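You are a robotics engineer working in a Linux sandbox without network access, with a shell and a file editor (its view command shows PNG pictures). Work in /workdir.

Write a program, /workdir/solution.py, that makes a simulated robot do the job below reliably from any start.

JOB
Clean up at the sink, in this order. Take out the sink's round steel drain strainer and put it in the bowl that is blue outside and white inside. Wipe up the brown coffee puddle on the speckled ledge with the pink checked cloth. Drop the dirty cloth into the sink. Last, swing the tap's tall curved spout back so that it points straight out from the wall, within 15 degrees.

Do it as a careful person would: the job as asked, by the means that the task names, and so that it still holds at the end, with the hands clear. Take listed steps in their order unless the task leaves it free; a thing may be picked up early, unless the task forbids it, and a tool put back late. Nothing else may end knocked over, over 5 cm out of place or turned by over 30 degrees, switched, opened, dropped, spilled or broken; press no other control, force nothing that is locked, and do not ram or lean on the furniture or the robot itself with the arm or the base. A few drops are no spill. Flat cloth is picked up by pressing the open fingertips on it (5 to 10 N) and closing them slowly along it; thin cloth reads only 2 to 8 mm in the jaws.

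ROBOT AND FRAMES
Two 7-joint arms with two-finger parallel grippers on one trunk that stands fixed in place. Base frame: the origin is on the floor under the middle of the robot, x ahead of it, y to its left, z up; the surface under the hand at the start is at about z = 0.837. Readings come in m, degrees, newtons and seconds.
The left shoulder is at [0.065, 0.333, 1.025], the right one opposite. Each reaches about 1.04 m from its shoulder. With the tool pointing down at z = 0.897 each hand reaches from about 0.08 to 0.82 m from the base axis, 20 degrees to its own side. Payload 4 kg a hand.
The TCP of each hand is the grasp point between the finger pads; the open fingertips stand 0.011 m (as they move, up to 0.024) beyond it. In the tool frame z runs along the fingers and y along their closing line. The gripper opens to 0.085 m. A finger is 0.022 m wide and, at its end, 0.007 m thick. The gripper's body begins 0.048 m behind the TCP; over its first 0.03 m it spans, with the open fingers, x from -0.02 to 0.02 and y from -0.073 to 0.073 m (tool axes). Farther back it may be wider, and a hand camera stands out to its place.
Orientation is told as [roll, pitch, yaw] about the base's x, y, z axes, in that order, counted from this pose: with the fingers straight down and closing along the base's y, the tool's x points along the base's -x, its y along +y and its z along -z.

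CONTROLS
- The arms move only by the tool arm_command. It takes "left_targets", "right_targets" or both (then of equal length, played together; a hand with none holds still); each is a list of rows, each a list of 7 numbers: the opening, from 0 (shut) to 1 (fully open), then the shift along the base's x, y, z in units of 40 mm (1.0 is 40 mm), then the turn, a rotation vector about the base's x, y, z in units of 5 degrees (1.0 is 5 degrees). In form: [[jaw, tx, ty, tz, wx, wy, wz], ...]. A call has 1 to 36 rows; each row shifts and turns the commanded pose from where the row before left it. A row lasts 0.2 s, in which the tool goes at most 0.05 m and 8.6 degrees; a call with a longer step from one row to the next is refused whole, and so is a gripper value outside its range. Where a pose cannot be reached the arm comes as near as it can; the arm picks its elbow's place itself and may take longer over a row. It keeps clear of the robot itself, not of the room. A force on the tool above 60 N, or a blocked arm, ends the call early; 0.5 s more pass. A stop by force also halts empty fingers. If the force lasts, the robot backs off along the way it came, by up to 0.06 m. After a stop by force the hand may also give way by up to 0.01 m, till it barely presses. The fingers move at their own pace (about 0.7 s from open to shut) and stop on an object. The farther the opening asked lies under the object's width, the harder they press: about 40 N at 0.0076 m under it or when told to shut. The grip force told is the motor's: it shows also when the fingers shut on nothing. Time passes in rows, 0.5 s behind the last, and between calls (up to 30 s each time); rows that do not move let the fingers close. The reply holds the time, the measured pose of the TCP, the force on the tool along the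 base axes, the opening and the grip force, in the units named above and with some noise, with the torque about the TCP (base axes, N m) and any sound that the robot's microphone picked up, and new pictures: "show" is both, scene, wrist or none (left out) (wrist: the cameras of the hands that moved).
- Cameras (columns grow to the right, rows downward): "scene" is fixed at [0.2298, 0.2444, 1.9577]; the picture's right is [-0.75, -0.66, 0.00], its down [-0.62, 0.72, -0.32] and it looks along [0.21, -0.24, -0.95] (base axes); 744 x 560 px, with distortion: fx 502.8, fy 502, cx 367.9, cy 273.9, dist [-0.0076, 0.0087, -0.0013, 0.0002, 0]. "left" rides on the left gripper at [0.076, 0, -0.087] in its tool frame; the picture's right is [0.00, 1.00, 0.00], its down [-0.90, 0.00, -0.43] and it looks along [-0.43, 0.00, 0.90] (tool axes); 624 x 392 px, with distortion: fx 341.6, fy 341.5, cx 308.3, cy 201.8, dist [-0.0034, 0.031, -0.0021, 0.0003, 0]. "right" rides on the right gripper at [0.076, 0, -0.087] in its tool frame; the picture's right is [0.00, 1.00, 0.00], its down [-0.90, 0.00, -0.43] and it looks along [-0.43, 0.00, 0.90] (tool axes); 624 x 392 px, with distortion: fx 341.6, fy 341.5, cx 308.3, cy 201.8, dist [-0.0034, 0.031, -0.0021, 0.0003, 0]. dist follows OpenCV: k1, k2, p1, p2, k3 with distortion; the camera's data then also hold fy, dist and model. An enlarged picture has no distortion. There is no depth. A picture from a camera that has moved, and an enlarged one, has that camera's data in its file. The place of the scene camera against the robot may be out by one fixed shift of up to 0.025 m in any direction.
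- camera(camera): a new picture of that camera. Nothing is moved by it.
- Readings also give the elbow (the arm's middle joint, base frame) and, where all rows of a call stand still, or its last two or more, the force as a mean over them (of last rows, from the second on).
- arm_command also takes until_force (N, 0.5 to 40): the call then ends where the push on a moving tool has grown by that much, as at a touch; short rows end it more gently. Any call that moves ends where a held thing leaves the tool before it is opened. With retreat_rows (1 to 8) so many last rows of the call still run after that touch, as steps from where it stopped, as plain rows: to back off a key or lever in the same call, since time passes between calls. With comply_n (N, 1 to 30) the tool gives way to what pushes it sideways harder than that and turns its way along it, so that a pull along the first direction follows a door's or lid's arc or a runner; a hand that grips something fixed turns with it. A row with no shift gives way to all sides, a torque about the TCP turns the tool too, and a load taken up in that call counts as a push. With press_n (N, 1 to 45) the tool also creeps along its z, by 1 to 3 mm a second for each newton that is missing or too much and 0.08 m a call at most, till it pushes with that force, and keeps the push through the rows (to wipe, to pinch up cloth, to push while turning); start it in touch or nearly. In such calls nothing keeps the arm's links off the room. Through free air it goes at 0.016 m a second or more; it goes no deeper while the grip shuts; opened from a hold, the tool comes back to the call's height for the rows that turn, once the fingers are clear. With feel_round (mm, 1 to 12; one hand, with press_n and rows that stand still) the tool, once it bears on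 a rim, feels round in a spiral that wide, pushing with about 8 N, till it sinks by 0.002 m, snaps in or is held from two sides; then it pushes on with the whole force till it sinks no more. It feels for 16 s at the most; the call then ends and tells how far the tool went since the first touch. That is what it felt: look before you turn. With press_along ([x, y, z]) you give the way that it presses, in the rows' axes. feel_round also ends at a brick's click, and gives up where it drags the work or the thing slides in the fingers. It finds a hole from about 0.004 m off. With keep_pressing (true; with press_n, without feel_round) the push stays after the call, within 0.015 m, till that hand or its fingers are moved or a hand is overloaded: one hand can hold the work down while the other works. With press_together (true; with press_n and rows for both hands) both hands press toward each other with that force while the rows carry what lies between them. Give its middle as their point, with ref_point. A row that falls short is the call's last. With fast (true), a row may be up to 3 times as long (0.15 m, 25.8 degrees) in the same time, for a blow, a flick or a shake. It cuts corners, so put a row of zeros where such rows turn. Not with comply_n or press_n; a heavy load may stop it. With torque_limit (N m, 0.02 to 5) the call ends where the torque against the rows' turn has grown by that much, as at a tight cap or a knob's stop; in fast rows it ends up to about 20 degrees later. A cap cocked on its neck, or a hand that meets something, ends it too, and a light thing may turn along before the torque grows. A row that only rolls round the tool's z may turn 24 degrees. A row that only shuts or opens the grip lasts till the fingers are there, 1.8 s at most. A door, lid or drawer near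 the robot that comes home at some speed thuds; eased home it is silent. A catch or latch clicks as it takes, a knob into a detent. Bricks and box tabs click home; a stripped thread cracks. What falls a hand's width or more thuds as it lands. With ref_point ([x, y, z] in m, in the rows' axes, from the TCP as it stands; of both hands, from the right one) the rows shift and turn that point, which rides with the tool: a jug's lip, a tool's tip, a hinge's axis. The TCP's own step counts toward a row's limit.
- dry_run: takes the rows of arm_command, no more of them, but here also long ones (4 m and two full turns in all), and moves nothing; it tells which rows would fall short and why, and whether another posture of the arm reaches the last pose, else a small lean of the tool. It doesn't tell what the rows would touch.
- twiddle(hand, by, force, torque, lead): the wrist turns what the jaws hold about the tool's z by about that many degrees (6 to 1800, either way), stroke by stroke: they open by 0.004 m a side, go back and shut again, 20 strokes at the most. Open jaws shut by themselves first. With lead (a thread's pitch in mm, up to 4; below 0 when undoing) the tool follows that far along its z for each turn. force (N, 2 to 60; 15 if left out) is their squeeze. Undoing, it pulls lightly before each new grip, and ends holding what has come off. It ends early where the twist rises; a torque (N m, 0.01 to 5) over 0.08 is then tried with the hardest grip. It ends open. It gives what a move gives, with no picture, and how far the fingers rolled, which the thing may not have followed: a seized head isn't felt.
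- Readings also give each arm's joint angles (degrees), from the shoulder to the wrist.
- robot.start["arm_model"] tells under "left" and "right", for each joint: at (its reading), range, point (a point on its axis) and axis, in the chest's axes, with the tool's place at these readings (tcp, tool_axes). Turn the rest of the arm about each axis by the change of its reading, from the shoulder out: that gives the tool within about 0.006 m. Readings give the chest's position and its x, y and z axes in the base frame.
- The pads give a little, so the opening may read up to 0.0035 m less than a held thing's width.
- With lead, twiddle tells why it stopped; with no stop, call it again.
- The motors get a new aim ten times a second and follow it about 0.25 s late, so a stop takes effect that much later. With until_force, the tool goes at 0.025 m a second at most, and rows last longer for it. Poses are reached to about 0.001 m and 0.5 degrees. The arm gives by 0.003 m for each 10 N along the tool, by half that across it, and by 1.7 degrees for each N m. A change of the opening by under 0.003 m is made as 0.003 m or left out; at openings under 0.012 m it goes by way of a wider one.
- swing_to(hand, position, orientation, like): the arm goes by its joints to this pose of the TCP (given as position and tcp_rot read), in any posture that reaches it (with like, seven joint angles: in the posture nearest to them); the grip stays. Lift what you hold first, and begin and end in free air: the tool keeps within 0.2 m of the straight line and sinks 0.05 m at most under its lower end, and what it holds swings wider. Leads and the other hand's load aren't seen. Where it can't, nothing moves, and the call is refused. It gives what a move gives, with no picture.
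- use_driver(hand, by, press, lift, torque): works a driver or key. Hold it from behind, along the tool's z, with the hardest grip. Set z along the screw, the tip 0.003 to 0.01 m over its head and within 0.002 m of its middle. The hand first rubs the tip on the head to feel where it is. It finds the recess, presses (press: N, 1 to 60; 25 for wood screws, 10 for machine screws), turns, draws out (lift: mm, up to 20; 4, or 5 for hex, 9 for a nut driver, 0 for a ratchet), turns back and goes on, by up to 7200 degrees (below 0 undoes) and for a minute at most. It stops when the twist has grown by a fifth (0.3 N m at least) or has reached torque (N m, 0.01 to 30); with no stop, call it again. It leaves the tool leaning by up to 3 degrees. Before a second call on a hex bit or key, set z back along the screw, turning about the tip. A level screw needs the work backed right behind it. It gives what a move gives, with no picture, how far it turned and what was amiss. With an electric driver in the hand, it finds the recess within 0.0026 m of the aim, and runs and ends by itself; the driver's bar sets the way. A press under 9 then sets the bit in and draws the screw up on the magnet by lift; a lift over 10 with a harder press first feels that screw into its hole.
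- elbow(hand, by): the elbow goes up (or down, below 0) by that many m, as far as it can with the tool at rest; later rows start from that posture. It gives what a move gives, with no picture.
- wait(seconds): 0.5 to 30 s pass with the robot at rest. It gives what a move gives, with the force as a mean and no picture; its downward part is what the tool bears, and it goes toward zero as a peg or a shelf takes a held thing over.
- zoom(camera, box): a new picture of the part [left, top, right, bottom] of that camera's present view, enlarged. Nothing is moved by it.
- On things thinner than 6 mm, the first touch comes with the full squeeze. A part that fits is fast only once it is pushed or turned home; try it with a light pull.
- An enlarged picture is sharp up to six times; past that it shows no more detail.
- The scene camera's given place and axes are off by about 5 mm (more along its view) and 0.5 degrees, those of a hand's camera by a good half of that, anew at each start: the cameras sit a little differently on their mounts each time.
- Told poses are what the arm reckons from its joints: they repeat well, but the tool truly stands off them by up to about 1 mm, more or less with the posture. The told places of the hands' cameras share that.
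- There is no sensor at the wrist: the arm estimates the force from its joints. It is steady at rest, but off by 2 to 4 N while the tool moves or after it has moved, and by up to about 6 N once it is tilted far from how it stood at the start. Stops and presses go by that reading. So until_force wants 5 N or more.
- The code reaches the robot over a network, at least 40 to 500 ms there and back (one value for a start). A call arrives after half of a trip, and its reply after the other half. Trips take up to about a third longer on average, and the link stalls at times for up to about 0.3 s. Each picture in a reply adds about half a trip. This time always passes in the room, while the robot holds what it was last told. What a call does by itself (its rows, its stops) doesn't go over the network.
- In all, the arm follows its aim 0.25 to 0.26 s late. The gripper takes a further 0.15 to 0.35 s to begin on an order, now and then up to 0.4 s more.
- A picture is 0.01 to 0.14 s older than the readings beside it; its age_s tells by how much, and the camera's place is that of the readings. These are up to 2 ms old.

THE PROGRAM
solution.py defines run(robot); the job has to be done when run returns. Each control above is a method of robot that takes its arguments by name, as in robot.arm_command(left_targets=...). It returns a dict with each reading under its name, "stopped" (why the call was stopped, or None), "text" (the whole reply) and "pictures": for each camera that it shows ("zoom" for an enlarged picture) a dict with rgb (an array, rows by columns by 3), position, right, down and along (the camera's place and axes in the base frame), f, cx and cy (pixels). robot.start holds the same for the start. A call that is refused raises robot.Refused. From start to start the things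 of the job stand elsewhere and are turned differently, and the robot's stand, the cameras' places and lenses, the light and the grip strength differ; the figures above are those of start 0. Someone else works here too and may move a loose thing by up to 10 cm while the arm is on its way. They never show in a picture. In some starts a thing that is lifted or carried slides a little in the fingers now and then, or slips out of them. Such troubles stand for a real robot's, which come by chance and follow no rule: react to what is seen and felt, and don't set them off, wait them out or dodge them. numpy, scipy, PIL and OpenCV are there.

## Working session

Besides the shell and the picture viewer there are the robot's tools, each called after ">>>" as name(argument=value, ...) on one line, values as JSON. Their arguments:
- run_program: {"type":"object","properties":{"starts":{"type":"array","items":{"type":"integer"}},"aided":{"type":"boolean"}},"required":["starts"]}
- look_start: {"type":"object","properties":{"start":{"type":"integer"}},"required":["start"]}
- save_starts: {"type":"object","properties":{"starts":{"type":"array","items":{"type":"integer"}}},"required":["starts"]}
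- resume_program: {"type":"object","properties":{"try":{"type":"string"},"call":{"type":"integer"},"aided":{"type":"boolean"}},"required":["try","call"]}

Start 0 reads:
clock: 0.0
left_position: [0.4064, 0.3611, 1.1919]
left_tcp_rot: [0.0, -0.1, -0.1]
left_force: [0.0, 0.0, 0.0]
left_ft_torque: [0.0, 0.0, 0.0]
left_finger_gap: 0.0853
left_gripper_force: 0.1
left_joint angles: [60.7, 14.9, 89.7, 76.0, -15.4, 103.3, -154.6]
left_elbow: [0.126, 0.236, 1.43]
right_position: [0.458, -0.0438, 1.1711]
right_tcp_rot: [0.1, 0.0, -0.1]
right_force: [0.0, 0.0, 0.0]
right_ft_torque: [0.0, 0.0, 0.0]
right_finger_gap: 0.0853
right_gripper_force: 0.0
right_joint angles: [35.5, 26.1, -0.1, 49.5, 0.0, 104.3, 144.4]
right_elbow: [0.2141, -0.227, 1.4032]
chest position: [-0.0001, 0.0002, 1.0247]
chest axes: [[1.0, -0.0002, 0.0], [0.0002, 1.0, 0.0], [0.0, 0.0, 1.0]]
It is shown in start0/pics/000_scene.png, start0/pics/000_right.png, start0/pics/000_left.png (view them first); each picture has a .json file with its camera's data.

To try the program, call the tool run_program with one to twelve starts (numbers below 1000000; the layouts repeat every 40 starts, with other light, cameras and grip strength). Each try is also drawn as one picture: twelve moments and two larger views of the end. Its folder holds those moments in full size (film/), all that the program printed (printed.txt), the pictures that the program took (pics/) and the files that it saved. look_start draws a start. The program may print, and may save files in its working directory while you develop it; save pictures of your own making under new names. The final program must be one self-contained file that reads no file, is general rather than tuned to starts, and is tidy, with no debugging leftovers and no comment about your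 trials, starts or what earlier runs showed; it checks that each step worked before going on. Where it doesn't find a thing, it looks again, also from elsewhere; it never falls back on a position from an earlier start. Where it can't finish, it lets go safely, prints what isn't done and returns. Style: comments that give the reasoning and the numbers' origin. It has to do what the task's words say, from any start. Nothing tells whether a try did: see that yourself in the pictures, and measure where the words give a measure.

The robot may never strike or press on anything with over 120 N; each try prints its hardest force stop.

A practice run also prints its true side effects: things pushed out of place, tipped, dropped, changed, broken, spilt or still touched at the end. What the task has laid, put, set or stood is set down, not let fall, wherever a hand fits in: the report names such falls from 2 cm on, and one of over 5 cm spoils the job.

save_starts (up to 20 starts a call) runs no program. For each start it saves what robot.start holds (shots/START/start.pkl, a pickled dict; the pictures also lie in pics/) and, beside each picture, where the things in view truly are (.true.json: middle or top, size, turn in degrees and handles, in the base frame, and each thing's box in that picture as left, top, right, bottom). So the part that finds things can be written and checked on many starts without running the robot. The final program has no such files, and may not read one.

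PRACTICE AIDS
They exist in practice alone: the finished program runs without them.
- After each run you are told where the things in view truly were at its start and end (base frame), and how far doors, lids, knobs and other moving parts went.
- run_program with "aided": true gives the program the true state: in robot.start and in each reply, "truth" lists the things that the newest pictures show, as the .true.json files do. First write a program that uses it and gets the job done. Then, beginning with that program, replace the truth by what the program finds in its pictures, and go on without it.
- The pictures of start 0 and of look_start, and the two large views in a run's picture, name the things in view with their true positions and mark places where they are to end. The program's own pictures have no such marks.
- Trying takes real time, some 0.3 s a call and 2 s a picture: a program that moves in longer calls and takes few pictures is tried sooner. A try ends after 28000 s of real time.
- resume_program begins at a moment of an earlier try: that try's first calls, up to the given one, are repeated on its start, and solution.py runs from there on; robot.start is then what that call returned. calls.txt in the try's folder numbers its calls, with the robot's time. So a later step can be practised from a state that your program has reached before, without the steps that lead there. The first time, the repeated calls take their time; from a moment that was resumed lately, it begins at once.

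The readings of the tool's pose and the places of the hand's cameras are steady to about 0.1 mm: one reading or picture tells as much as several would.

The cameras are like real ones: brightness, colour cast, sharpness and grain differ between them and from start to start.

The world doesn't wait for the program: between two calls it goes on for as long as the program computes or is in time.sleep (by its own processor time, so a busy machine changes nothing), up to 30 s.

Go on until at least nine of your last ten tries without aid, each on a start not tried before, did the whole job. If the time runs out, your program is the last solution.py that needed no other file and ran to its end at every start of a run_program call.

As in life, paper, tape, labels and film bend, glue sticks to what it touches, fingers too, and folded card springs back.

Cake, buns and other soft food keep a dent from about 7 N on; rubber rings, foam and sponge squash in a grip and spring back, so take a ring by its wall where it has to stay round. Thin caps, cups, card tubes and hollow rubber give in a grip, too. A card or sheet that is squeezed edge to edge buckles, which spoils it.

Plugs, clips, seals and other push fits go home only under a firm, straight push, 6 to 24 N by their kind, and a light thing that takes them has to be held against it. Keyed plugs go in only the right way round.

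```bash
cd /workdir; ls -laR . | head -50; cat start0/pics/*.json; nproc; free -g; python3 -c "import cv2, scipy, numpy; print(cv2.__version__, scipy.__version__, numpy.__version__)"; pip list 2>/dev/null
```

```text
.:
total 16
drwxr-xr-x  4 agent agent 4096 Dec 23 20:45 .
drwxr-xr-x 22 root  root  4096 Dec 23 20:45 ..
drwxr-xr-x  2 agent agent 4096 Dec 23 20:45 pics
drwxr-xr-x  3 agent agent 4096 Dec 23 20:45 start0

./pics:
total 8
drwxr-xr-x 2 agent agent 4096 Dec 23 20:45 .
drwxr-xr-x 4 agent agent 4096 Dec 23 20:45 ..

./start0:
total 12
drwxr-xr-x 3 agent agent 4096 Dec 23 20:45 .
drwxr-xr-x 4 agent agent 4096 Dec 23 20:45 ..
drwxr-xr-x 2 agent agent 4096 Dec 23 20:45 pics

./start0/pics:
total 1296
drwxr-xr-x 2 agent agent   4096 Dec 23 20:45 .
drwxr-xr-x 3 agent agent   4096 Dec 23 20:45 ..
-rw-r--r-- 1 agent agent    275 Jan  1  1970 000_left.json
-rw-r--r-- 1 agent agent 339439 Jan  1  1970 000_left.png
-rw-r--r-- 1 agent agent    273 Jan  1  1970 000_right.json
-rw-r--r-- 1 agent agent 344648 Jan  1  1970 000_right.png
-rw-r--r-- 1 agent agent    278 Jan  1  1970 000_scene.json
-rw-r--r-- 1 agent agent 618242 Jan  1  1970 000_scene.png
{"position": [0.3302, 0.3617, 1.2774], "right": [0.0011, 1.0, -0.0008], "down": [0.9014, -0.0007, 0.4329], "along": [0.4329, -0.0012, -0.9014], "f": 341.6, "cx": 308.3, "cy": 201.8, "fy": 341.5, "dist": [-0.0034, 0.031, -0.0021, 0.0003, 0], "model": "radial", "age_s": 0.109}{"position": [0.3804, -0.0444, 1.2573], "right": [0.0006, 1.0, 0.0002], "down": [0.9019, -0.0006, 0.432], "along": [0.432, -0.0001, -0.9019], "f": 341.6, "cx": 308.3, "cy": 201.8, "fy": 341.5, "dist": [-0.0034, 0.031, -0.0021, 0.0003, 0], "model": "radial", "age_s": 0.129}{"position": [0.2298, 0.2444, 1.9577], "right": [-0.7549, -0.6558, 0.0], "down": [-0.6222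, 0.7162, -0.3162], "along": [0.2074, -0.2387, -0.9487], "f": 502.8, "cx": 367.9, "cy": 273.9, "fy": 502.0, "dist": [-0.0076, 0.0087, -0.0013, 0.0002, 0], "model": "radial", "age_s": 0.135}2
               total        used        free      shared  buff/cache   available
Mem:               3           0           3           0           0           3
Swap:              0           0           0
4.12.0 1.16.1 2.3.5
```

View /workdir/start0/pics/000_scene.png

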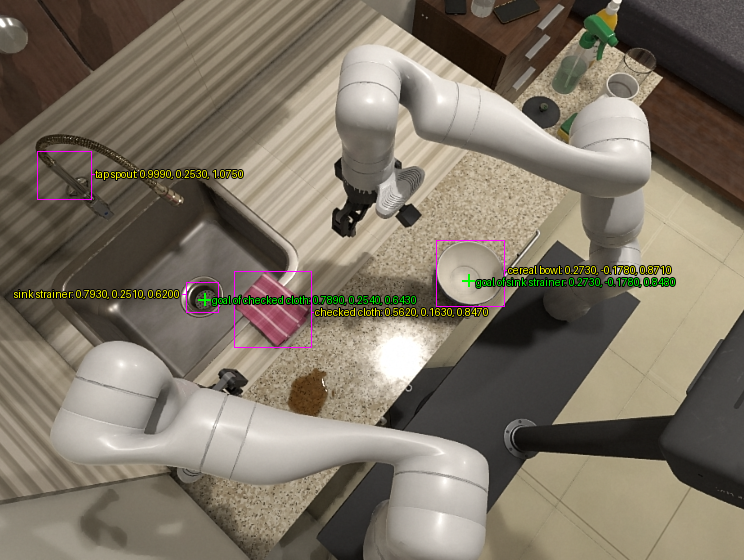

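View /workdir/start0/pics/000_right.png

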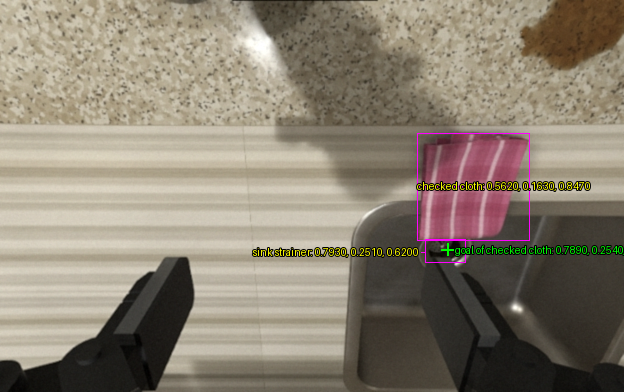

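View /workdir/start0/pics/000_left.png

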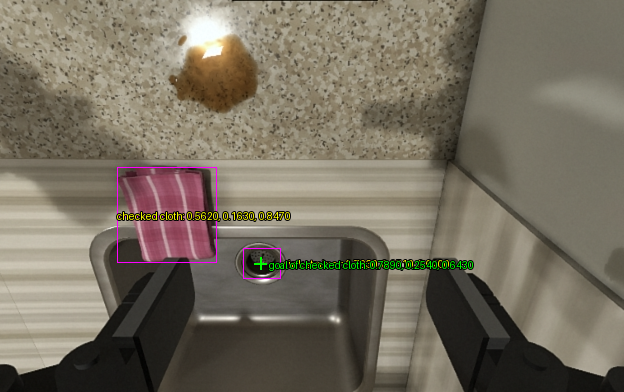

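>>> save_starts(starts=[0,1,2,3,4,5,6,7,8,9,10,11,12,13,14,15,16,17,18,19])

```text
shots/0: start.pkl, pics/000_scene.true.json, pics/000_right.true.json, pics/000_left.true.json
shots/1: start.pkl, pics/000_scene.true.json, pics/000_right.true.json, pics/000_left.true.json
shots/2: start.pkl, pics/000_scene.true.json, pics/000_right.true.json, pics/000_left.true.json
shots/3: start.pkl, pics/000_scene.true.json, pics/000_right.true.json, pics/000_left.true.json
shots/4: start.pkl, pics/000_scene.true.json, pics/000_right.true.json, pics/000_left.true.json
shots/5: start.pkl, pics/000_scene.true.json, pics/000_right.true.json, pics/000_left.true.json
shots/6: start.pkl, pics/000_scene.true.json, pics/000_right.true.json, pics/000_left.true.json
shots/7: start.pkl, pics/000_scene.true.json, pics/000_right.true.json, pics/000_left.true.json
shots/8: start.pkl, pics/000_scene.true.json, pics/000_right.true.json, pics/000_left.true.json
shots/9: start.pkl, pics/000_scene.true.json, pics/000_right.true.json, pics/000_left.true.json
shots/10: start.pkl, pics/000_scene.true.json, pics/000_right.true.json, pics/000_left.true.json
shots/11: start.pkl, pics/000_scene.true.json, pics/000_right.true.json, pics/000_left.true.json
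shots/12: start.pkl, pics/000_scene.true.json, pics/000_right.true.json, pics/000_left.true.json
shots/13: start.pkl, pics/000_scene.true.json, pics/000_right.true.json, pics/000_left.true.json
shots/14: start.pkl, pics/000_scene.true.json, pics/000_right.true.json, pics/000_left.true.json
shots/15: start.pkl, pics/000_scene.true.json, pics/000_right.true.json, pics/000_left.true.json
shots/16: start.pkl, pics/000_scene.true.json, pics/000_right.true.json, pics/000_left.true.json
shots/17: start.pkl, pics/000_scene.true.json, pics/000_right.true.json, pics/000_left.true.json
shots/18: start.pkl, pics/000_scene.true.json, pics/000_right.true.json, pics/000_left.true.json
shots/19: start.pkl, pics/000_scene.true.json, pics/000_right.true.json, pics/000_left.true.json
```

```bash
cd /workdir; ls shots/0 shots/0/pics; cat shots/0/pics/000_scene.true.json; echo; python3 -c "
import pickle
d=pickle.load(open('shots/0/start.pkl','rb'))
for k,v in d.items():
    if k=='pictures':
        for kk,vv in v.items():
            print(kk,{a:(b if a!='rgb' else b.shape) for a,b in vv.items()})
    else: print(k,repr(v))
"
```

```text
shots/0:
pics
start.pkl

shots/0/pics:
000_left.json
000_left.png
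000_left.true.json
000_right.json
000_right.png
000_right.true.json
000_scene.json
000_scene.png
000_scene.true.json
{"time_s": 0.0, "things": [{"name": "sink strainer", "centre": [0.793, 0.251, 0.62], "size": [0.086, 0.086, 0.037], "yaw": -78.0, "tilt": 0, "foot_top_z": [0.602, 0.638], "box": [186, 282, 218, 312]}, {"name": "cereal bowl", "centre": [0.273, -0.178, 0.871], "size": [0.15, 0.148, 0.068], "yaw": 0.0, "tilt": 0, "foot_top_z": [0.837, 0.905], "box": [436, 240, 504, 306]}, {"name": "checked cloth", "centre": [0.562, 0.163, 0.847], "corners": [[0.635, 0.111, 0.849], [0.623, 0.218, 0.85], [0.49, 0.217, 0.86], [0.499, 0.102, 0.84]], "top_z": 0.861, "own_corners": [[0.491, 0.113, 0.848], [0.487, 0.195, 0.842], [0.487, 0.197, 0.855], [0.484, 0.13, 0.852]], "lies_open": 0.19, "box": [234, 271, 311, 347]}, {"name": "sink", "top": [0.789, 0.254, 0.643], "size": [0.34, 0.29], "yaw": -90.0}, {"name": "tap spout", "centre": [0.999, 0.253, 1.075], "handles": [[1.0, 0.254, 1.061]], "moves": "turns", "axis": [0.0, 0.0, 1.0], "pivot": [1.0, 0.254, 0.981], "now": 45.0, "shut_open": [0.0, 60.0], "box": [37, 151, 91, 199]}]}
stopped None
text 'clock: 0.0\nleft_position: [0.4064, 0.3611, 1.1919]\nleft_tcp_rot: [0.0, -0.1, -0.1]\nleft_force: [0.0, 0.0, 0.0]\nleft_ft_torque: [0.0, 0.0, 0.0]\nleft_finger_gap: 0.0853\nleft_gripper_force: 0.1\nleft_joint angles: [60.7, 14.9, 89.7, 76.0, -15.4, 103.3, -154.6]\nleft_elbow: [0.126, 0.236, 1.43]\nright_position: [0.458, -0.0438, 1.1711]\nright_tcp_rot: [0.1, 0.0, -0.1]\nright_force: [0.0, 0.0, 0.0]\nright_ft_torque: [0.0, 0.0, 0.0]\nright_finger_gap: 0.0853\nright_gripper_force: 0.0\nright_joint angles: [35.5, 26.1, -0.1, 49.5, 0.0, 104.3, 144.4]\nright_elbow: [0.2141, -0.227, 1.4032]\nchest position: [-0.0001, 0.0002, 1.0247]\nchest axes: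 [[1.0, -0.0002, 0.0], [0.0002, 1.0, 0.0], [0.0, 0.0, 1.0]]'
clock 0.0
left_position [0.4064, 0.3611, 1.1919]
left_tcp_rot [0.0, -0.1, -0.1]
left_force [0.0, 0.0, 0.0]
left_ft_torque [0.0, 0.0, 0.0]
left_finger_gap 0.0853
left_gripper_force 0.1
left_joint angles [60.7, 14.9, 89.7, 76.0, -15.4, 103.3, -154.6]
left_elbow [0.126, 0.236, 1.43]
right_position [0.458, -0.0438, 1.1711]
right_tcp_rot [0.1, 0.0, -0.1]
right_force [0.0, 0.0, 0.0]
right_ft_torque [0.0, 0.0, 0.0]
right_finger_gap 0.0853
right_gripper_force 0.0
right_joint angles [35.5, 26.1, -0.1, 49.5, 0.0, 104.3, 144.4]
right_elbow [0.2141, -0.227, 1.4032]
chest position [-0.0001, 0.0002, 1.0247]
chest axes [[1.0, -0.0002, 0.0], [0.0002, 1.0, 0.0], [0.0, 0.0, 1.0]]
scene {'position': array([0.2298, 0.2444, 1.9577]), 'right': array([-0.7549, -0.6558,  0.    ]), 'down': array([-0.6222,  0.7162, -0.3162]), 'along': array([ 0.2074, -0.2387, -0.9487]), 'f': 502.8, 'cx': 367.9, 'cy': 273.9, 'fy': 502.0, 'dist': array([-0.0076,  0.0087, -0.0013,  0.0002,  0.    ]), 'model': 'radial', 'age_s': 0.135, 'rgb': (560, 744, 3)}
right {'position': array([ 0.3804, -0.0444,  1.2573]), 'right': array([6.e-04, 1.e+00, 2.e-04]), 'down': array([ 9.019e-01, -6.000e-04,  4.320e-01]), 'along': array([ 4.320e-01, -1.000e-04, -9.019e-01]), 'f': 341.6, 'cx': 308.3, 'cy': 201.8, 'fy': 341.5, 'dist': array([-0.0034,  0.031 , -0.0021,  0.0003,  0.    ]), 'model': 'radial', 'age_s': 0.129, 'rgb': (392, 624, 3)}
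left {'position': array([0.3302, 0.3617, 1.2774]), 'right': array([ 1.1e-03,  1.0e+00, -8.0e-04]), 'down': array([ 9.014e-01, -7.000e-04,  4.329e-01]), 'along': array([ 0.4329, -0.0012, -0.9014]), 'f': 341.6, 'cx': 308.3, 'cy': 201.8, 'fy': 341.5, 'dist': array([-0.0034,  0.031 , -0.0021,  0.0003,  0.    ]), 'model': 'radial', 'age_s': 0.109, 'rgb': (392, 624, 3)}
arm_model {'left': {'at': [60.67, 14.91, 89.68, 75.99, -15.35, 103.35, -154.59], 'range': [[-175.0, 175.0], [-126.0, 126.0], [-175.0, 175.0], [2.0, 145.0], [-175.0, 175.0], [-117.0, 117.0], [-175.0, 175.0]], 'point': [[0.06, 0.33, -0.1284], [0.0647, 0.3326, 0.0], [0.0968, 0.2886, 0.2033], [0.1263, 0.236, 0.405], [0.3124, 0.3174, 0.4518], [0.4056, 0.3614, 0.4764], [0.406, 0.3613, 0.309]], 'axis': [[0.0, 0.0, -1.0], [0.8718, 0.4899, 0.0], [0.126, -0.2243, 0.9663], [-0.4685, 0.8452, 0.2572], [0.8789, 0.4164, 0.2326], [-0.428, 0.9038, -0.0003], [0.0018, 0.0005, -1.0]], 'slides': [False, False, False, False, False, False, False], 'tcp': [0.4062, 0.3614, 0.1669], 'tool_axes': [[-1.0, 0.0011, -0.0017], [0.0011, 1.0, 0.0005], [0.0018, 0.0005, -1.0]]}, 'right': {'at': [35.46, 26.11, -0.14, 49.5, 0.01, 104.3, 144.36], 'range': [[-175.0, 175.0], [-126.0, 126.0], [-175.0, 175.0], [2.0, 145.0], [-175.0, 175.0], [-117.0, 117.0], [-175.0, 175.0]], 'point': [[0.06, -0.33, -0.1284], [0.0631, -0.3344, 0.0], [0.1422, -0.2858, 0.1889], [0.214, -0.2269, 0.3778], [0.3745, -0.1043, 0.4296], [0.4578, -0.0445, 0.4559], [0.4578, -0.0441, 0.2885]], 'axis': [[0.0, 0.0, 1.0], [-0.5802, 0.8145, 0.0], [-0.3585, -0.2554, -0.8979], [-0.5819, 0.8132, 0.0011], [-0.7879, -0.5635, -0.2484], [-0.5819, 0.8133, 0.0009], [-0.0007, -0.0017, 1.0]], 'slides': [False, False, False, False, False, False, False], 'tcp': [0.4579, -0.0438, 0.1464], 'tool_axes':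 [[-1.0, 0.0009, -0.0007], [0.0009, 1.0, 0.0017], [0.0007, 0.0017, -1.0]]}}
```

>>> save_starts(starts=[20,21,22,23,24,25,26,27,28,29,30,31,32,33,34,35,36,37,38,39])

```text
shots/20: start.pkl, pics/000_scene.true.json, pics/000_right.true.json, pics/000_left.true.json
shots/21: start.pkl, pics/000_scene.true.json, pics/000_right.true.json, pics/000_left.true.json
shots/22: start.pkl, pics/000_scene.true.json, pics/000_right.true.json, pics/000_left.true.json
shots/23: start.pkl, pics/000_scene.true.json, pics/000_right.true.json, pics/000_left.true.json
shots/24: start.pkl, pics/000_scene.true.json, pics/000_right.true.json, pics/000_left.true.json
shots/25: start.pkl, pics/000_scene.true.json, pics/000_right.true.json, pics/000_left.true.json
shots/26: start.pkl, pics/000_scene.true.json, pics/000_right.true.json, pics/000_left.true.json
shots/27: start.pkl, pics/000_scene.true.json, pics/000_right.true.json, pics/000_left.true.json
shots/28: start.pkl, pics/000_scene.true.json, pics/000_right.true.json, pics/000_left.true.json
shots/29: start.pkl, pics/000_scene.true.json, pics/000_right.true.json, pics/000_left.true.json
shots/30: start.pkl, pics/000_scene.true.json, pics/000_right.true.json, pics/000_left.true.json
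shots/31: start.pkl, pics/000_scene.true.json, pics/000_right.true.json, pics/000_left.true.json
shots/32: start.pkl, pics/000_scene.true.json, pics/000_right.true.json, pics/000_left.true.json
shots/33: start.pkl, pics/000_scene.true.json, pics/000_right.true.json, pics/000_left.true.json
shots/34: start.pkl, pics/000_scene.true.json, pics/000_right.true.json, pics/000_left.true.json
shots/35: start.pkl, pics/000_scene.true.json, pics/000_right.true.json, pics/000_left.true.json
shots/36: start.pkl, pics/000_scene.true.json, pics/000_right.true.json, pics/000_left.true.json
shots/37: start.pkl, pics/000_scene.true.json, pics/000_right.true.json, pics/000_left.true.json
shots/38: start.pkl, pics/000_scene.true.json, pics/000_right.true.json, pics/000_left.true.json
shots/39: start.pkl, pics/000_scene.true.json, pics/000_right.true.json, pics/000_left.true.json
```

```bash
cd /workdir; mkdir -p dev; cat > dev/summ.py <<'E'
import json,pickle,sys,os
import numpy as np
for s in range(40):
    if not os.path.exists(f'shots/{s}'): continue
    d=pickle.load(open(f'shots/{s}/start.pkl','rb'))
    th={}
    for c in ['scene','left','right']:
        for t in json.load(open(f'shots/{s}/pics/000_{c}.true.json'))['things']:
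            th.setdefault(t['name'],t)
    print(s,'L',d['left_position'],'R',d['right_position'],'cam',d['pictures']['scene']['position'])
    for n,t in th.items():
        print('   ',n,{k:v for k,v in t.items() if k not in('name','box','own_corners','moves','axis','handles','tilt')})
E
python3 dev/summ.py | head -150
```

```text
0 L [0.4064, 0.3611, 1.1919] R [0.458, -0.0438, 1.1711] cam [0.2298 0.2444 1.9577]
    sink strainer {'centre': [0.793, 0.251, 0.62], 'size': [0.086, 0.086, 0.037], 'yaw': -78.0, 'foot_top_z': [0.602, 0.638]}
    cereal bowl {'centre': [0.273, -0.178, 0.871], 'size': [0.15, 0.148, 0.068], 'yaw': 0.0, 'foot_top_z': [0.837, 0.905]}
    checked cloth {'centre': [0.562, 0.163, 0.847], 'corners': [[0.635, 0.111, 0.849], [0.623, 0.218, 0.85], [0.49, 0.217, 0.86], [0.499, 0.102, 0.84]], 'top_z': 0.861, 'lies_open': 0.19}
    sink {'top': [0.789, 0.254, 0.643], 'size': [0.34, 0.29], 'yaw': -90.0}
    tap spout {'centre': [0.999, 0.253, 1.075], 'pivot': [1.0, 0.254, 0.981], 'now': 45.0, 'shut_open': [0.0, 60.0]}
1 L [0.4107, 0.3565, 1.1711] R [0.3714, -0.0582, 1.1711] cam [0.1938 0.1484 1.8983]
    sink strainer {'centre': [0.793, 0.301, 0.62], 'size': [0.086, 0.086, 0.037], 'yaw': -78.0, 'foot_top_z': [0.602, 0.638]}
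    cereal bowl {'centre': [0.361, -0.088, 0.871], 'size': [0.15, 0.148, 0.068], 'yaw': 107.0, 'foot_top_z': [0.837, 0.905]}
    checked cloth {'centre': [0.562, 0.213, 0.847], 'corners': [[0.635, 0.161, 0.849], [0.623, 0.268, 0.85], [0.49, 0.267, 0.86], [0.499, 0.152, 0.84]], 'top_z': 0.861, 'lies_open': 0.19}
    sink {'top': [0.789, 0.304, 0.643], 'size': [0.34, 0.29], 'yaw': -90.0}
    tap spout {'centre': [0.999, 0.303, 1.075], 'pivot': [1.0, 0.304, 0.981], 'now': 45.0, 'shut_open': [0.0, 60.0]}
2 L [0.3538, 0.2934, 1.1963] R [0.3691, -0.07, 1.1715] cam [0.5298 0.0418 1.9839]
    sink strainer {'centre': [0.843, 0.301, 0.62], 'size': [0.086, 0.086, 0.037], 'yaw': -78.0, 'foot_top_z': [0.602, 0.638]}
    cereal bowl {'centre': [0.449, -0.216, 0.871], 'size': [0.15, 0.148, 0.068], 'yaw': -128.0, 'foot_top_z': [0.837, 0.905]}
    checked cloth {'centre': [0.612, 0.213, 0.847], 'corners': [[0.685, 0.161, 0.849], [0.673, 0.268, 0.85], [0.54, 0.267, 0.86], [0.549, 0.152, 0.84]], 'top_z': 0.861, 'lies_open': 0.19}
    sink {'top': [0.839, 0.304, 0.643], 'size': [0.34, 0.29], 'yaw': -90.0}
3 L [0.4024, 0.2227, 1.1712] R [0.3606, -0.1059, 1.1709] cam [0.3233 0.143  1.9305]
    sink strainer {'centre': [0.793, 0.201, 0.62], 'size': [0.086, 0.086, 0.037], 'yaw': -78.0, 'foot_top_z': [0.602, 0.638]}
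    cereal bowl {'centre': [0.441, -0.149, 0.871], 'size': [0.15, 0.148, 0.068], 'yaw': 61.0, 'foot_top_z': [0.837, 0.905]}
    checked cloth {'centre': [0.562, 0.113, 0.847], 'corners': [[0.635, 0.061, 0.849], [0.623, 0.168, 0.85], [0.49, 0.167, 0.86], [0.499, 0.052, 0.84]], 'top_z': 0.861, 'lies_open': 0.19}
    sink {'top': [0.789, 0.204, 0.643], 'size': [0.34, 0.29], 'yaw': -90.0}
    tap spout {'centre': [0.999, 0.203, 1.075], 'pivot': [1.0, 0.204, 0.981], 'now': 45.0, 'shut_open': [0.0, 60.0]}
4 L [0.3056, 0.2198, 1.2568] R [0.3583, -0.1143, 1.196] cam [ 0.0581 -0.1459  2.2624]
    sink strainer {'centre': [0.793, 0.201, 0.62], 'size': [0.086, 0.086, 0.037], 'yaw': -78.0, 'foot_top_z': [0.602, 0.638]}
    cereal bowl {'centre': [0.325, -0.325, 0.871], 'size': [0.15, 0.148, 0.068], 'yaw': 82.0, 'foot_top_z': [0.837, 0.905]}
    checked cloth {'centre': [0.562, 0.113, 0.847], 'corners': [[0.635, 0.061, 0.849], [0.623, 0.168, 0.85], [0.49, 0.167, 0.86], [0.499, 0.052, 0.84]], 'top_z': 0.861, 'lies_open': 0.19}
    sink {'top': [0.789, 0.204, 0.643], 'size': [0.34, 0.29], 'yaw': -90.0}
    tap spout {'centre': [0.999, 0.203, 1.075], 'pivot': [1.0, 0.204, 0.981], 'now': 45.0, 'shut_open': [0.0, 60.0]}
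5 L [0.3895, 0.2459, 1.1707] R [0.3567, -0.1179, 1.171] cam [ 0.4425 -0.2169  1.9969]
    sink strainer {'centre': [0.793, 0.201, 0.62], 'size': [0.086, 0.086, 0.037], 'yaw': -78.0, 'foot_top_z': [0.602, 0.638]}
    cereal bowl {'centre': [0.338, -0.38, 0.871], 'size': [0.15, 0.148, 0.068], 'yaw': 124.0, 'foot_top_z': [0.837, 0.905]}
    checked cloth {'centre': [0.562, 0.113, 0.847], 'corners': [[0.635, 0.061, 0.849], [0.623, 0.168, 0.85], [0.49, 0.167, 0.86], [0.499, 0.052, 0.84]], 'top_z': 0.861, 'lies_open': 0.19}
    sink {'top': [0.789, 0.204, 0.643], 'size': [0.34, 0.29], 'yaw': -90.0}
6 L [0.3733, 0.2683, 1.1971] R [0.4592, -0.0272, 1.1714] cam [0.023  0.1646 2.2023]
    sink strainer {'centre': [0.793, 0.251, 0.62], 'size': [0.086, 0.086, 0.037], 'yaw': -78.0, 'foot_top_z': [0.602, 0.638]}
    cereal bowl {'centre': [0.404, -0.152, 0.871], 'size': [0.15, 0.148, 0.068], 'yaw': -103.0, 'foot_top_z': [0.837, 0.905]}
    checked cloth {'centre': [0.562, 0.163, 0.847], 'corners': [[0.635, 0.111, 0.849], [0.623, 0.218, 0.85], [0.49, 0.217, 0.86], [0.499, 0.102, 0.84]], 'top_z': 0.861, 'lies_open': 0.19}
    sink {'top': [0.789, 0.254, 0.643], 'size': [0.34, 0.29], 'yaw': -90.0}
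    tap spout {'centre': [0.999, 0.253, 1.075], 'pivot': [1.0, 0.254, 0.981], 'now': 45.0, 'shut_open': [0.0, 60.0]}
7 L [0.2968, 0.2306, 1.2246] R [0.4564, -0.0555, 1.1709] cam [0.3202 0.3384 1.9087]
    sink strainer {'centre': [0.793, 0.201, 0.62], 'size': [0.086, 0.086, 0.037], 'yaw': -78.0, 'foot_top_z': [0.602, 0.638]}
    cereal bowl {'centre': [0.342, -0.074, 0.871], 'size': [0.15, 0.148, 0.068], 'yaw': -50.0, 'foot_top_z': [0.837, 0.905]}
    checked cloth {'centre': [0.562, 0.113, 0.847], 'corners': [[0.635, 0.061, 0.849], [0.623, 0.168, 0.85], [0.49, 0.167, 0.86], [0.499, 0.052, 0.84]], 'top_z': 0.861, 'lies_open': 0.19}
    sink {'top': [0.789, 0.204, 0.643], 'size': [0.34, 0.29], 'yaw': -90.0}
    tap spout {'centre': [0.999, 0.203, 1.075], 'pivot': [1.0, 0.204, 0.981], 'now': 45.0, 'shut_open': [0.0, 60.0]}
8 L [0.3677, 0.2762, 1.2016] R [0.3668, -0.0821, 1.2118] cam [ 0.3834 -0.1161  1.9159]
    sink strainer {'centre': [0.843, 0.251, 0.62], 'size': [0.086, 0.086, 0.037], 'yaw': -78.0, 'foot_top_z': [0.602, 0.638]}
    cereal bowl {'centre': [0.51, -0.128, 0.871], 'size': [0.15, 0.148, 0.068], 'yaw': 55.0, 'foot_top_z': [0.837, 0.905]}
    checked cloth {'centre': [0.612, 0.163, 0.847], 'corners': [[0.685, 0.111, 0.849], [0.673, 0.218, 0.85], [0.54, 0.217, 0.86], [0.549, 0.102, 0.84]], 'top_z': 0.861, 'lies_open': 0.19}
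    sink {'top': [0.839, 0.254, 0.643], 'size': [0.34, 0.29], 'yaw': -90.0}
    tap spout {'centre': [1.049, 0.253, 1.075], 'pivot': [1.05, 0.254, 0.981], 'now': 45.0, 'shut_open': [0.0, 60.0]}
9 L [0.2779, 0.2537, 1.2562] R [0.4574, -0.048, 1.171] cam [0.5854 0.2632 1.9511]
    sink strainer {'centre': [0.793, 0.251, 0.62], 'size': [0.086, 0.086, 0.037], 'yaw': -78.0, 'foot_top_z': [0.602, 0.638]}
    cereal bowl {'centre': [0.441, -0.127, 0.871], 'size': [0.15, 0.148, 0.068], 'yaw': -71.0, 'foot_top_z': [0.837, 0.905]}
    checked cloth {'centre': [0.562, 0.163, 0.847], 'corners': [[0.635, 0.111, 0.849], [0.623, 0.218, 0.85], [0.49, 0.217, 0.86], [0.499, 0.102, 0.84]], 'top_z': 0.861, 'lies_open': 0.19}
    sink {'top': [0.789, 0.254, 0.643], 'size': [0.34, 0.29], 'yaw': -90.0}
10 L [0.3743, 0.2678, 1.1986] R [0.4582, -0.0372, 1.1708] cam [0.32   0.1025 1.9554]
    sink strainer {'centre': [0.793, 0.251, 0.62], 'size': [0.086, 0.086, 0.037], 'yaw': -78.0, 'foot_top_z': [0.602, 0.638]}
    cereal bowl {'centre': [0.298, -0.01, 0.871], 'size': [0.15, 0.148, 0.068], 'yaw': 161.0, 'foot_top_z': [0.837, 0.905]}
    checked cloth {'centre': [0.562, 0.163, 0.847], 'corners': [[0.635, 0.111, 0.849], [0.623, 0.218, 0.85], [0.49, 0.217, 0.86], [0.499, 0.102, 0.84]], 'top_z': 0.861, 'lies_open': 0.19}
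    sink {'top': [0.789, 0.254, 0.643], 'size': [0.34, 0.29], 'yaw': -90.0}
    tap spout {'centre': [0.999, 0.253, 1.075], 'pivot': [1.0, 0.254, 0.981], 'now': 45.0, 'shut_open': [0.0, 60.0]}
11 L [0.3068, 0.2176, 1.247] R [0.371, -0.0598, 1.1913] cam [0.4135 0.0745 1.9647]
    sink strainer {'centre': [0.843, 0.301, 0.62], 'size': [0.086, 0.086, 0.037], 'yaw': -78.0, 'foot_top_z': [0.602, 0.638]}
    cereal bowl {'centre': [0.45, -0.199, 0.871], 'size': [0.15, 0.148, 0.068], 'yaw': 137.0, 'foot_top_z': [0.837, 0.905]}
    checked cloth {'centre': [0.612, 0.213, 0.847], 'corners': [[0.685, 0.161, 0.849], [0.673, 0.268, 0.85], [0.54, 0.267, 0.86], [0.549, 0.152, 0.84]], 'top_z': 0.861, 'lies_open': 0.19}
    sink {'top': [0.839, 0.304, 0.643], 'size': [0.34, 0.29], 'yaw': -90.0}
    tap spout {'centre': [1.049, 0.303, 1.075], 'pivot': [1.05, 0.304, 0.981], 'now': 45.0, 'shut_open': [0.0, 60.0]}
12 L [0.3388, 0.3105, 1.2257] R [0.4573, -0.0473, 1.171] cam [0.2411 0.0712 1.9012]
    sink strainer {'centre': [0.793, 0.301, 0.62], 'size': [0.086, 0.086, 0.037], 'yaw': -78.0, 'foot_top_z': [0.602, 0.638]}
    cereal bowl {'centre': [0.367, -0.054, 0.871], 'size': [0.15, 0.148, 0.068], 'yaw': -15.0, 'foot_top_z': [0.837, 0.905]}
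    checked cloth {'centre': [0.562, 0.213, 0.847], 'corners': [[0.635, 0.161, 0.849], [0.623, 0.268, 0.85], [0.49, 0.267, 0.86], [0.499, 0.152, 0.84]], 'top_z': 0.861, 'lies_open': 0.19}
    sink {'top': [0.789, 0.304, 0.643], 'size': [0.34, 0.29], 'yaw': -90.0}
    tap spout {'centre': [0.999, 0.303, 1.075], 'pivot': [1.0, 0.304, 0.981], 'now': 45.0, 'shut_open': [0.0, 60.0]}
13 L [0.3013, 0.2254, 1.2387] R [0.4595, -0.0212, 1.1713] cam [ 0.3386 -0.1141  1.9669]
    sink strainer {'centre': [0.793, 0.301, 0.62], 'size': [0.086, 0.086, 0.037], 'yaw': -78.0, 'foot_top_z': [0.602, 0.638]}
    cereal bowl {'centre': [0.375, -0.253, 0.871], 'size': [0.15, 0.148, 0.068], 'yaw': 93.0, 'foot_top_z': [0.837, 0.905]}
    checked cloth {'centre': [0.562, 0.213, 0.847], 'corners': [[0.635, 0.161, 0.849], [0.623, 0.268, 0.85], [0.49, 0.267, 0.86], [0.499, 0.152, 0.84]], 'top_z': 0.861, 'lies_open': 0.19}
    sink {'top': [0.789, 0.304, 0.643], 'size': [0.34, 0.29], 'yaw': -90.0}
    tap spout {'centre': [0.999, 0.303, 1.075], 'pivot': [1.0, 0.304, 0.981], 'now': 45.0, 'shut_open': [0.0, 60.0]}
14 L [0.3859, 0.2496, 1.1712] R [0.3738, -0.0425, 1.2251] cam [ 0.0788 -0.0546  2.1925]
    sink strainer {'centre': [0.793, 0.201, 0.62], 'size': [0.086, 0.086, 0.037], 'yaw': -78.0, 'foot_top_z': [0.602, 0.638]}
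    cereal bowl {'centre': [0.369, 0.006, 0.871], 'size': [0.15, 0.148, 0.068], 'yaw': -53.0, 'foot_top_z': [0.837, 0.905]}
    checked cloth {'centre': [0.562, 0.113, 0.847], 'corners': [[0.635, 0.061, 0.849], [0.623, 0.168, 0.85], [0.49, 0.167, 0.86], [0.499, 0.052, 0.84]], 'top_z': 0.861, 'lies_open': 0.19}
    sink {'top': [0.789, 0.204, 0.643], 'size': [0.34, 0.29], 'yaw': -90.0}
    tap spout {'centre': [0.999, 0.203, 1.075], 'pivot': [1.0, 0.204, 0.981], 'now': 45.0, 'shut_open': [0.0, 60.0]}
15 L [0.348, 0.3004, 1.2232] R [0.3698, -0.0689, 1.1707] cam [0.1835 0.1172 1.9196]
    sink strainer {'centre': [0.793, 0.251, 0.62], 'size': [0.086, 0.086, 0.037], 'yaw': -78.0, 'foot_top_z': [0.602, 0.638]}
    cereal bowl {'centre': [0.287, 0.048, 0.871], 'size': [0.15, 0.148, 0.068], 'yaw': 7.0, 'foot_top_z': [0.837, 0.905]}
    checked cloth {'centre': [0.562, 0.163, 0.847], 'corners': [[0.635, 0.111, 0.849], [0.623, 0.218, 0.85], [0.49, 0.217, 0.86], [0.499, 0.102, 0.84]], 'top_z': 0.861, 'lies_open': 0.19}
    sink {'top': [0.789, 0.254, 0.643], 'size': [0.34, 0.29], 'yaw': -90.0}
    tap spout {'centre': [0.999, 0.253, 1.075], 'pivot': [1.0, 0.254, 0.981], 'now': 45.0, 'shut_open': [0.0, 60.0]}
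16 L [0.4248, 0.3395, 1.1716] R [0.3624, -0.1013, 1.1715] cam [0.1573 0.0756 1.9356]
    sink strainer {'centre': [0.793, 0.251, 0.62], 'size': [0.086, 0.086, 0.037], 'yaw': -78.0, 'foot_top_z': [0.602, 0.638]}
    cereal bowl {'centre': [0.324, -0.288, 0.871], 'size': [0.15, 0.148, 0.068], 'yaw': -142.0, 'foot_top_z': [0.837, 0.905]}
    checked cloth {'centre': [0.562, 0.163, 0.847], 'corners': [[0.635, 0.111, 0.849], [0.623, 0.218, 0.85], [0.49, 0.217, 0.86], [0.499, 0.102, 0.84]], 'top_z': 0.861, 'lies_open': 0.19}
    sink {'top': [0.789, 0.254, 0.643], 'size': [0.34, 0.29], 'yaw': -90.0}
    tap spout {'centre': [0.999, 0.253, 1.075], 'pivot': [1.0, 0.254, 0.981], 'now': 45.0, 'shut_open': [0.0, 60.0]}
17 L [0.3111, 0.2118, 1.2434] R [0.3678, -0.077, 1.1716] cam [ 0.3859 -0.1685  1.9308]
    sink strainer {'centre': [0.843, 0.251, 0.62], 'size': [0.086, 0.086, 0.037], 'yaw': -78.0, 'foot_top_z': [0.602, 0.638]}
    cereal bowl {'centre': [0.387, -0.17, 0.871], 'size': [0.15, 0.148, 0.068], 'yaw': 156.0, 'foot_top_z': [0.837, 0.905]}
    checked cloth {'centre': [0.612, 0.163, 0.847], 'corners': [[0.685, 0.111, 0.849], [0.673, 0.218, 0.85], [0.54, 0.217, 0.86], [0.549, 0.102, 0.84]], 'top_z': 0.861, 'lies_open': 0.19}
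    sink {'top': [0.839, 0.254, 0.643], 'size': [0.34, 0.29], 'yaw': -90.0}
    tap spout {'centre': [1.049, 0.253, 1.075], 'pivot': [1.05, 0.254, 0.981], 'now': 45.0, 'shut_open': [0.0, 60.0]}
18 L [0.3631, 0.2822, 1.2113] R [0.3725, -0.0508, 1.1714] cam [ 0.3059 -0.0463  1.9499]
    sink strainer {'centre': [0.793, 0.201, 0.62], 'size': [0.086, 0.086, 0.037], 'yaw': -78.0, 'foot_top_z': [0.602, 0.638]}
    cereal bowl {'centre': [0.353, -0.25, 0.871], 'size': [0.15, 0.148, 0.068], 'yaw': 75.0, 'foot_top_z': [0.837, 0.905]}
    checked cloth {'centre': [0.562, 0.113, 0.847], 'corners': [[0.635, 0.061, 0.849], [0.623, 0.168, 0.85], [0.49, 0.167, 0.86], [0.499, 0.052, 0.84]], 'top_z': 0.861, 'lies_open': 0.19}
    sink {'top': [0.789, 0.204, 0.643], 'size': [0.34, 0.29], 'yaw': -90.0}
    tap spout {'centre': [0.999, 0.203, 1.075], 'pivot': [1.0, 0.204, 0.981], 'now': 45.0, 'shut_open': [0.0, 60.0]}
19 L [0.3565, 0.2895, 1.1969] R [0.4593, -0.0073, 1.1712] cam [0.4856 0.2849 1.9579]
    sink strainer {'centre': [0.793, 0.251, 0.62], 'size': [0.086, 0.086, 0.037], 'yaw': -78.0, 'foot_top_z': [0.602, 0.638]}
    cereal bowl {'centre': [0.325, 0.033, 0.871], 'size': [0.15, 0.148, 0.068], 'yaw': -114.0, 'foot_top_z': [0.837, 0.905]}
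    checked cloth {'centre': [0.562, 0.163, 0.847], 'corners': [[0.635, 0.111, 0.849], [0.623, 0.218, 0.85], [0.49, 0.217, 0.86], [0.499, 0.102, 0.84]], 'top_z': 0.861, 'lies_open': 0.19}
    sink {'top': [0.789, 0.254, 0.643], 'size': [0.34, 0.29], 'yaw': -90.0}
20 L [0.3792, 0.2593, 1.1963] R [0.3681, -0.0758, 1.1706] cam [ 0.3448 -0.1772  1.8864]
    sink strainer {'centre': [0.793, 0.251, 0.62], 'size': [0.086, 0.086, 0.037], 'yaw': -78.0, 'foot_top_z': [0.602, 0.638]}
    cereal bowl {'centre': [0.456, -0.074, 0.871], 'size': [0.15, 0.148, 0.068], 'yaw': 55.0, 'foot_top_z': [0.837, 0.905]}
    checked cloth {'centre': [0.562, 0.163, 0.847], 'corners': [[0.635, 0.111, 0.849], [0.623, 0.218, 0.85], [0.49, 0.217, 0.86], [0.499, 0.102, 0.84]], 'top_z': 0.861, 'lies_open': 0.19}
    sink {'top': [0.789, 0.254, 0.643], 'size': [0.34, 0.29], 'yaw': -90.0}
    tap spout {'centre': [0.999, 0.253, 1.075], 'pivot': [1.0, 0.254, 0.981], 'now': 45.0, 'shut_open': [0.0, 60.0]}
21 L [0.3091, 0.2143, 1.2199] R [0.4582, -0.0415, 1.1709] cam [0.2997 0.4141 1.8801]
    sink strainer {'centre': [0.793, 0.251, 0.62], 'size': [0.086, 0.086, 0.037], 'yaw': -78.0, 'foot_top_z': [0.602, 0.638]}
    cereal bowl {'centre': [0.401, -0.022, 0.871], 'size': [0.15, 0.148, 0.068], 'yaw': -93.0, 'foot_top_z': [0.837, 0.905]}
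    checked cloth {'centre': [0.562, 0.163, 0.847], 'corners': [[0.635, 0.111, 0.849], [0.623, 0.218, 0.85], [0.49, 0.217, 0.86], [0.499, 0.102, 0.84]], 'top_z': 0.861, 'lies_open': 0.19}
    sink {'top': [0.789, 0.254, 0.643], 'size': [0.34, 0.29], 'yaw': -90.0}
    tap spout {'centre': [0.999, 0.253, 1.075], 'pivot': [1.0, 0.254, 0.981], 'now': 45.0, 'shut_open': [0.0, 60.0]}
22 L [0.3389, 0.31, 1.1707] R [0.374, -0.0394, 1.2237] cam [ 0.2955 -0.0456  1.9533]
    sink strainer {'centre': [0.793, 0.301, 0.62], 'size': [0.086, 0.086, 0.037], 'yaw': -78.0, 'foot_top_z': [0.602, 0.638]}
    cereal bowl {'centre': [0.434, -0.271, 0.871], 'size': [0.15, 0.148, 0.068], 'yaw': 171.0, 'foot_top_z': [0.837, 0.905]}
    checked cloth {'centre': [0.562, 0.213, 0.847], 'corners': [[0.635, 0.161, 0.849], [0.623, 0.268, 0.85], [0.49, 0.267, 0.86], [0.499, 0.152, 0.84]], 'top_z': 0.861, 'lies_open': 0.19}
    sink {'top': [0.789, 0.304, 0.643], 'size': [0.34, 0.29], 'yaw': -90.0}
    tap spout {'centre': [0.999, 0.303, 1.075], 'pivot': [1.0, 0.304, 0.981], 'now': 45.0, 'shut_open': [0.0, 60.0]}
23 L [0.3206, 0.1965, 1.1997] R [0.3718, -0.0563, 1.17] cam [0.3601 0.2351 1.9361]
    sink strainer {'centre': [0.793, 0.251, 0.62], 'size': [0.086, 0.086, 0.037], 'yaw': -78.0, 'foot_top_z': [0.602, 0.638]}
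    cereal bowl {'centre': [0.471, -0.168, 0.871], 'size': [0.15, 0.148, 0.068], 'yaw': -177.0, 'foot_top_z': [0.837, 0.905]}
    checked cloth {'centre': [0.562, 0.163, 0.847], 'corners': [[0.635, 0.111, 0.849], [0.623, 0.218, 0.85], [0.49, 0.217, 0.86], [0.499, 0.102, 0.84]], 'top_z': 0.861, 'lies_open': 0.19}
    sink {'top': [0.789, 0.254, 0.643], 'size': [0.34, 0.29], 'yaw': -90.0}
    tap spout {'centre': [0.999, 0.253, 1.075], 'pivot': [1.0, 0.254, 0.981], 'now': 45.0, 'shut_open': [0.0, 60.0]}
24 L [0.3118, 0.2104, 1.227] R [0.4566, -0.0522, 1.1711] cam [ 0.2563 -0.0484  1.9368]
    sink strainer {'centre': [0.793, 0.251, 0.62], 'size': [0.086, 0.086, 0.037], 'yaw': -78.0, 'foot_top_z': [0.602, 0.638]}
    cereal bowl {'centre': [0.312, -0.122, 0.871], 'size': [0.15, 0.148, 0.068], 'yaw': 149.0, 'foot_top_z': [0.837, 0.905]}
    checked cloth {'centre': [0.562, 0.163, 0.847], 'corners': [[0.635, 0.111, 0.849], [0.623, 0.218, 0.85], [0.49, 0.217, 0.86], [0.499, 0.102, 0.84]], 'top_z': 0.861, 'lies_open': 0.19}
    sink {'top': [0.789, 0.254, 0.643], 'size': [0.34, 0.29], 'yaw': -90.0}
    tap spout {'centre': [0.999, 0.253, 1.075], 'pivot': [1.0, 0.254, 0.981], 'now': 45.0, 'shut_open': [0.0, 60.0]}
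25 L [0.3484, 0.3, 1.1716] R [0.3717, -0.059, 1.1709] cam [0.2035 0.0153 1.9407]
    sink strainer {'centre': [0.793, 0.301, 0.62], 'size': [0.086, 0.086, 0.037], 'yaw': -78.0, 'foot_top_z': [0.602, 0.638]}
    cereal bowl {'centre': [0.304, -0.119, 0.871], 'size': [0.15, 0.148, 0.068], 'yaw': -89.0, 'foot_top_z': [0.837, 0.905]}
    checked cloth {'centre': [0.562, 0.213, 0.847], 'corners': [[0.635, 0.161, 0.849], [0.623, 0.268, 0.85], [0.49, 0.267, 0.86], [0.499, 0.152, 0.84]], 'top_z': 0.861, 'lies_open': 0.19}Exception ignored on flushing sys.stdout:
BrokenPipeError: [Errno 32] Broken pipe
```

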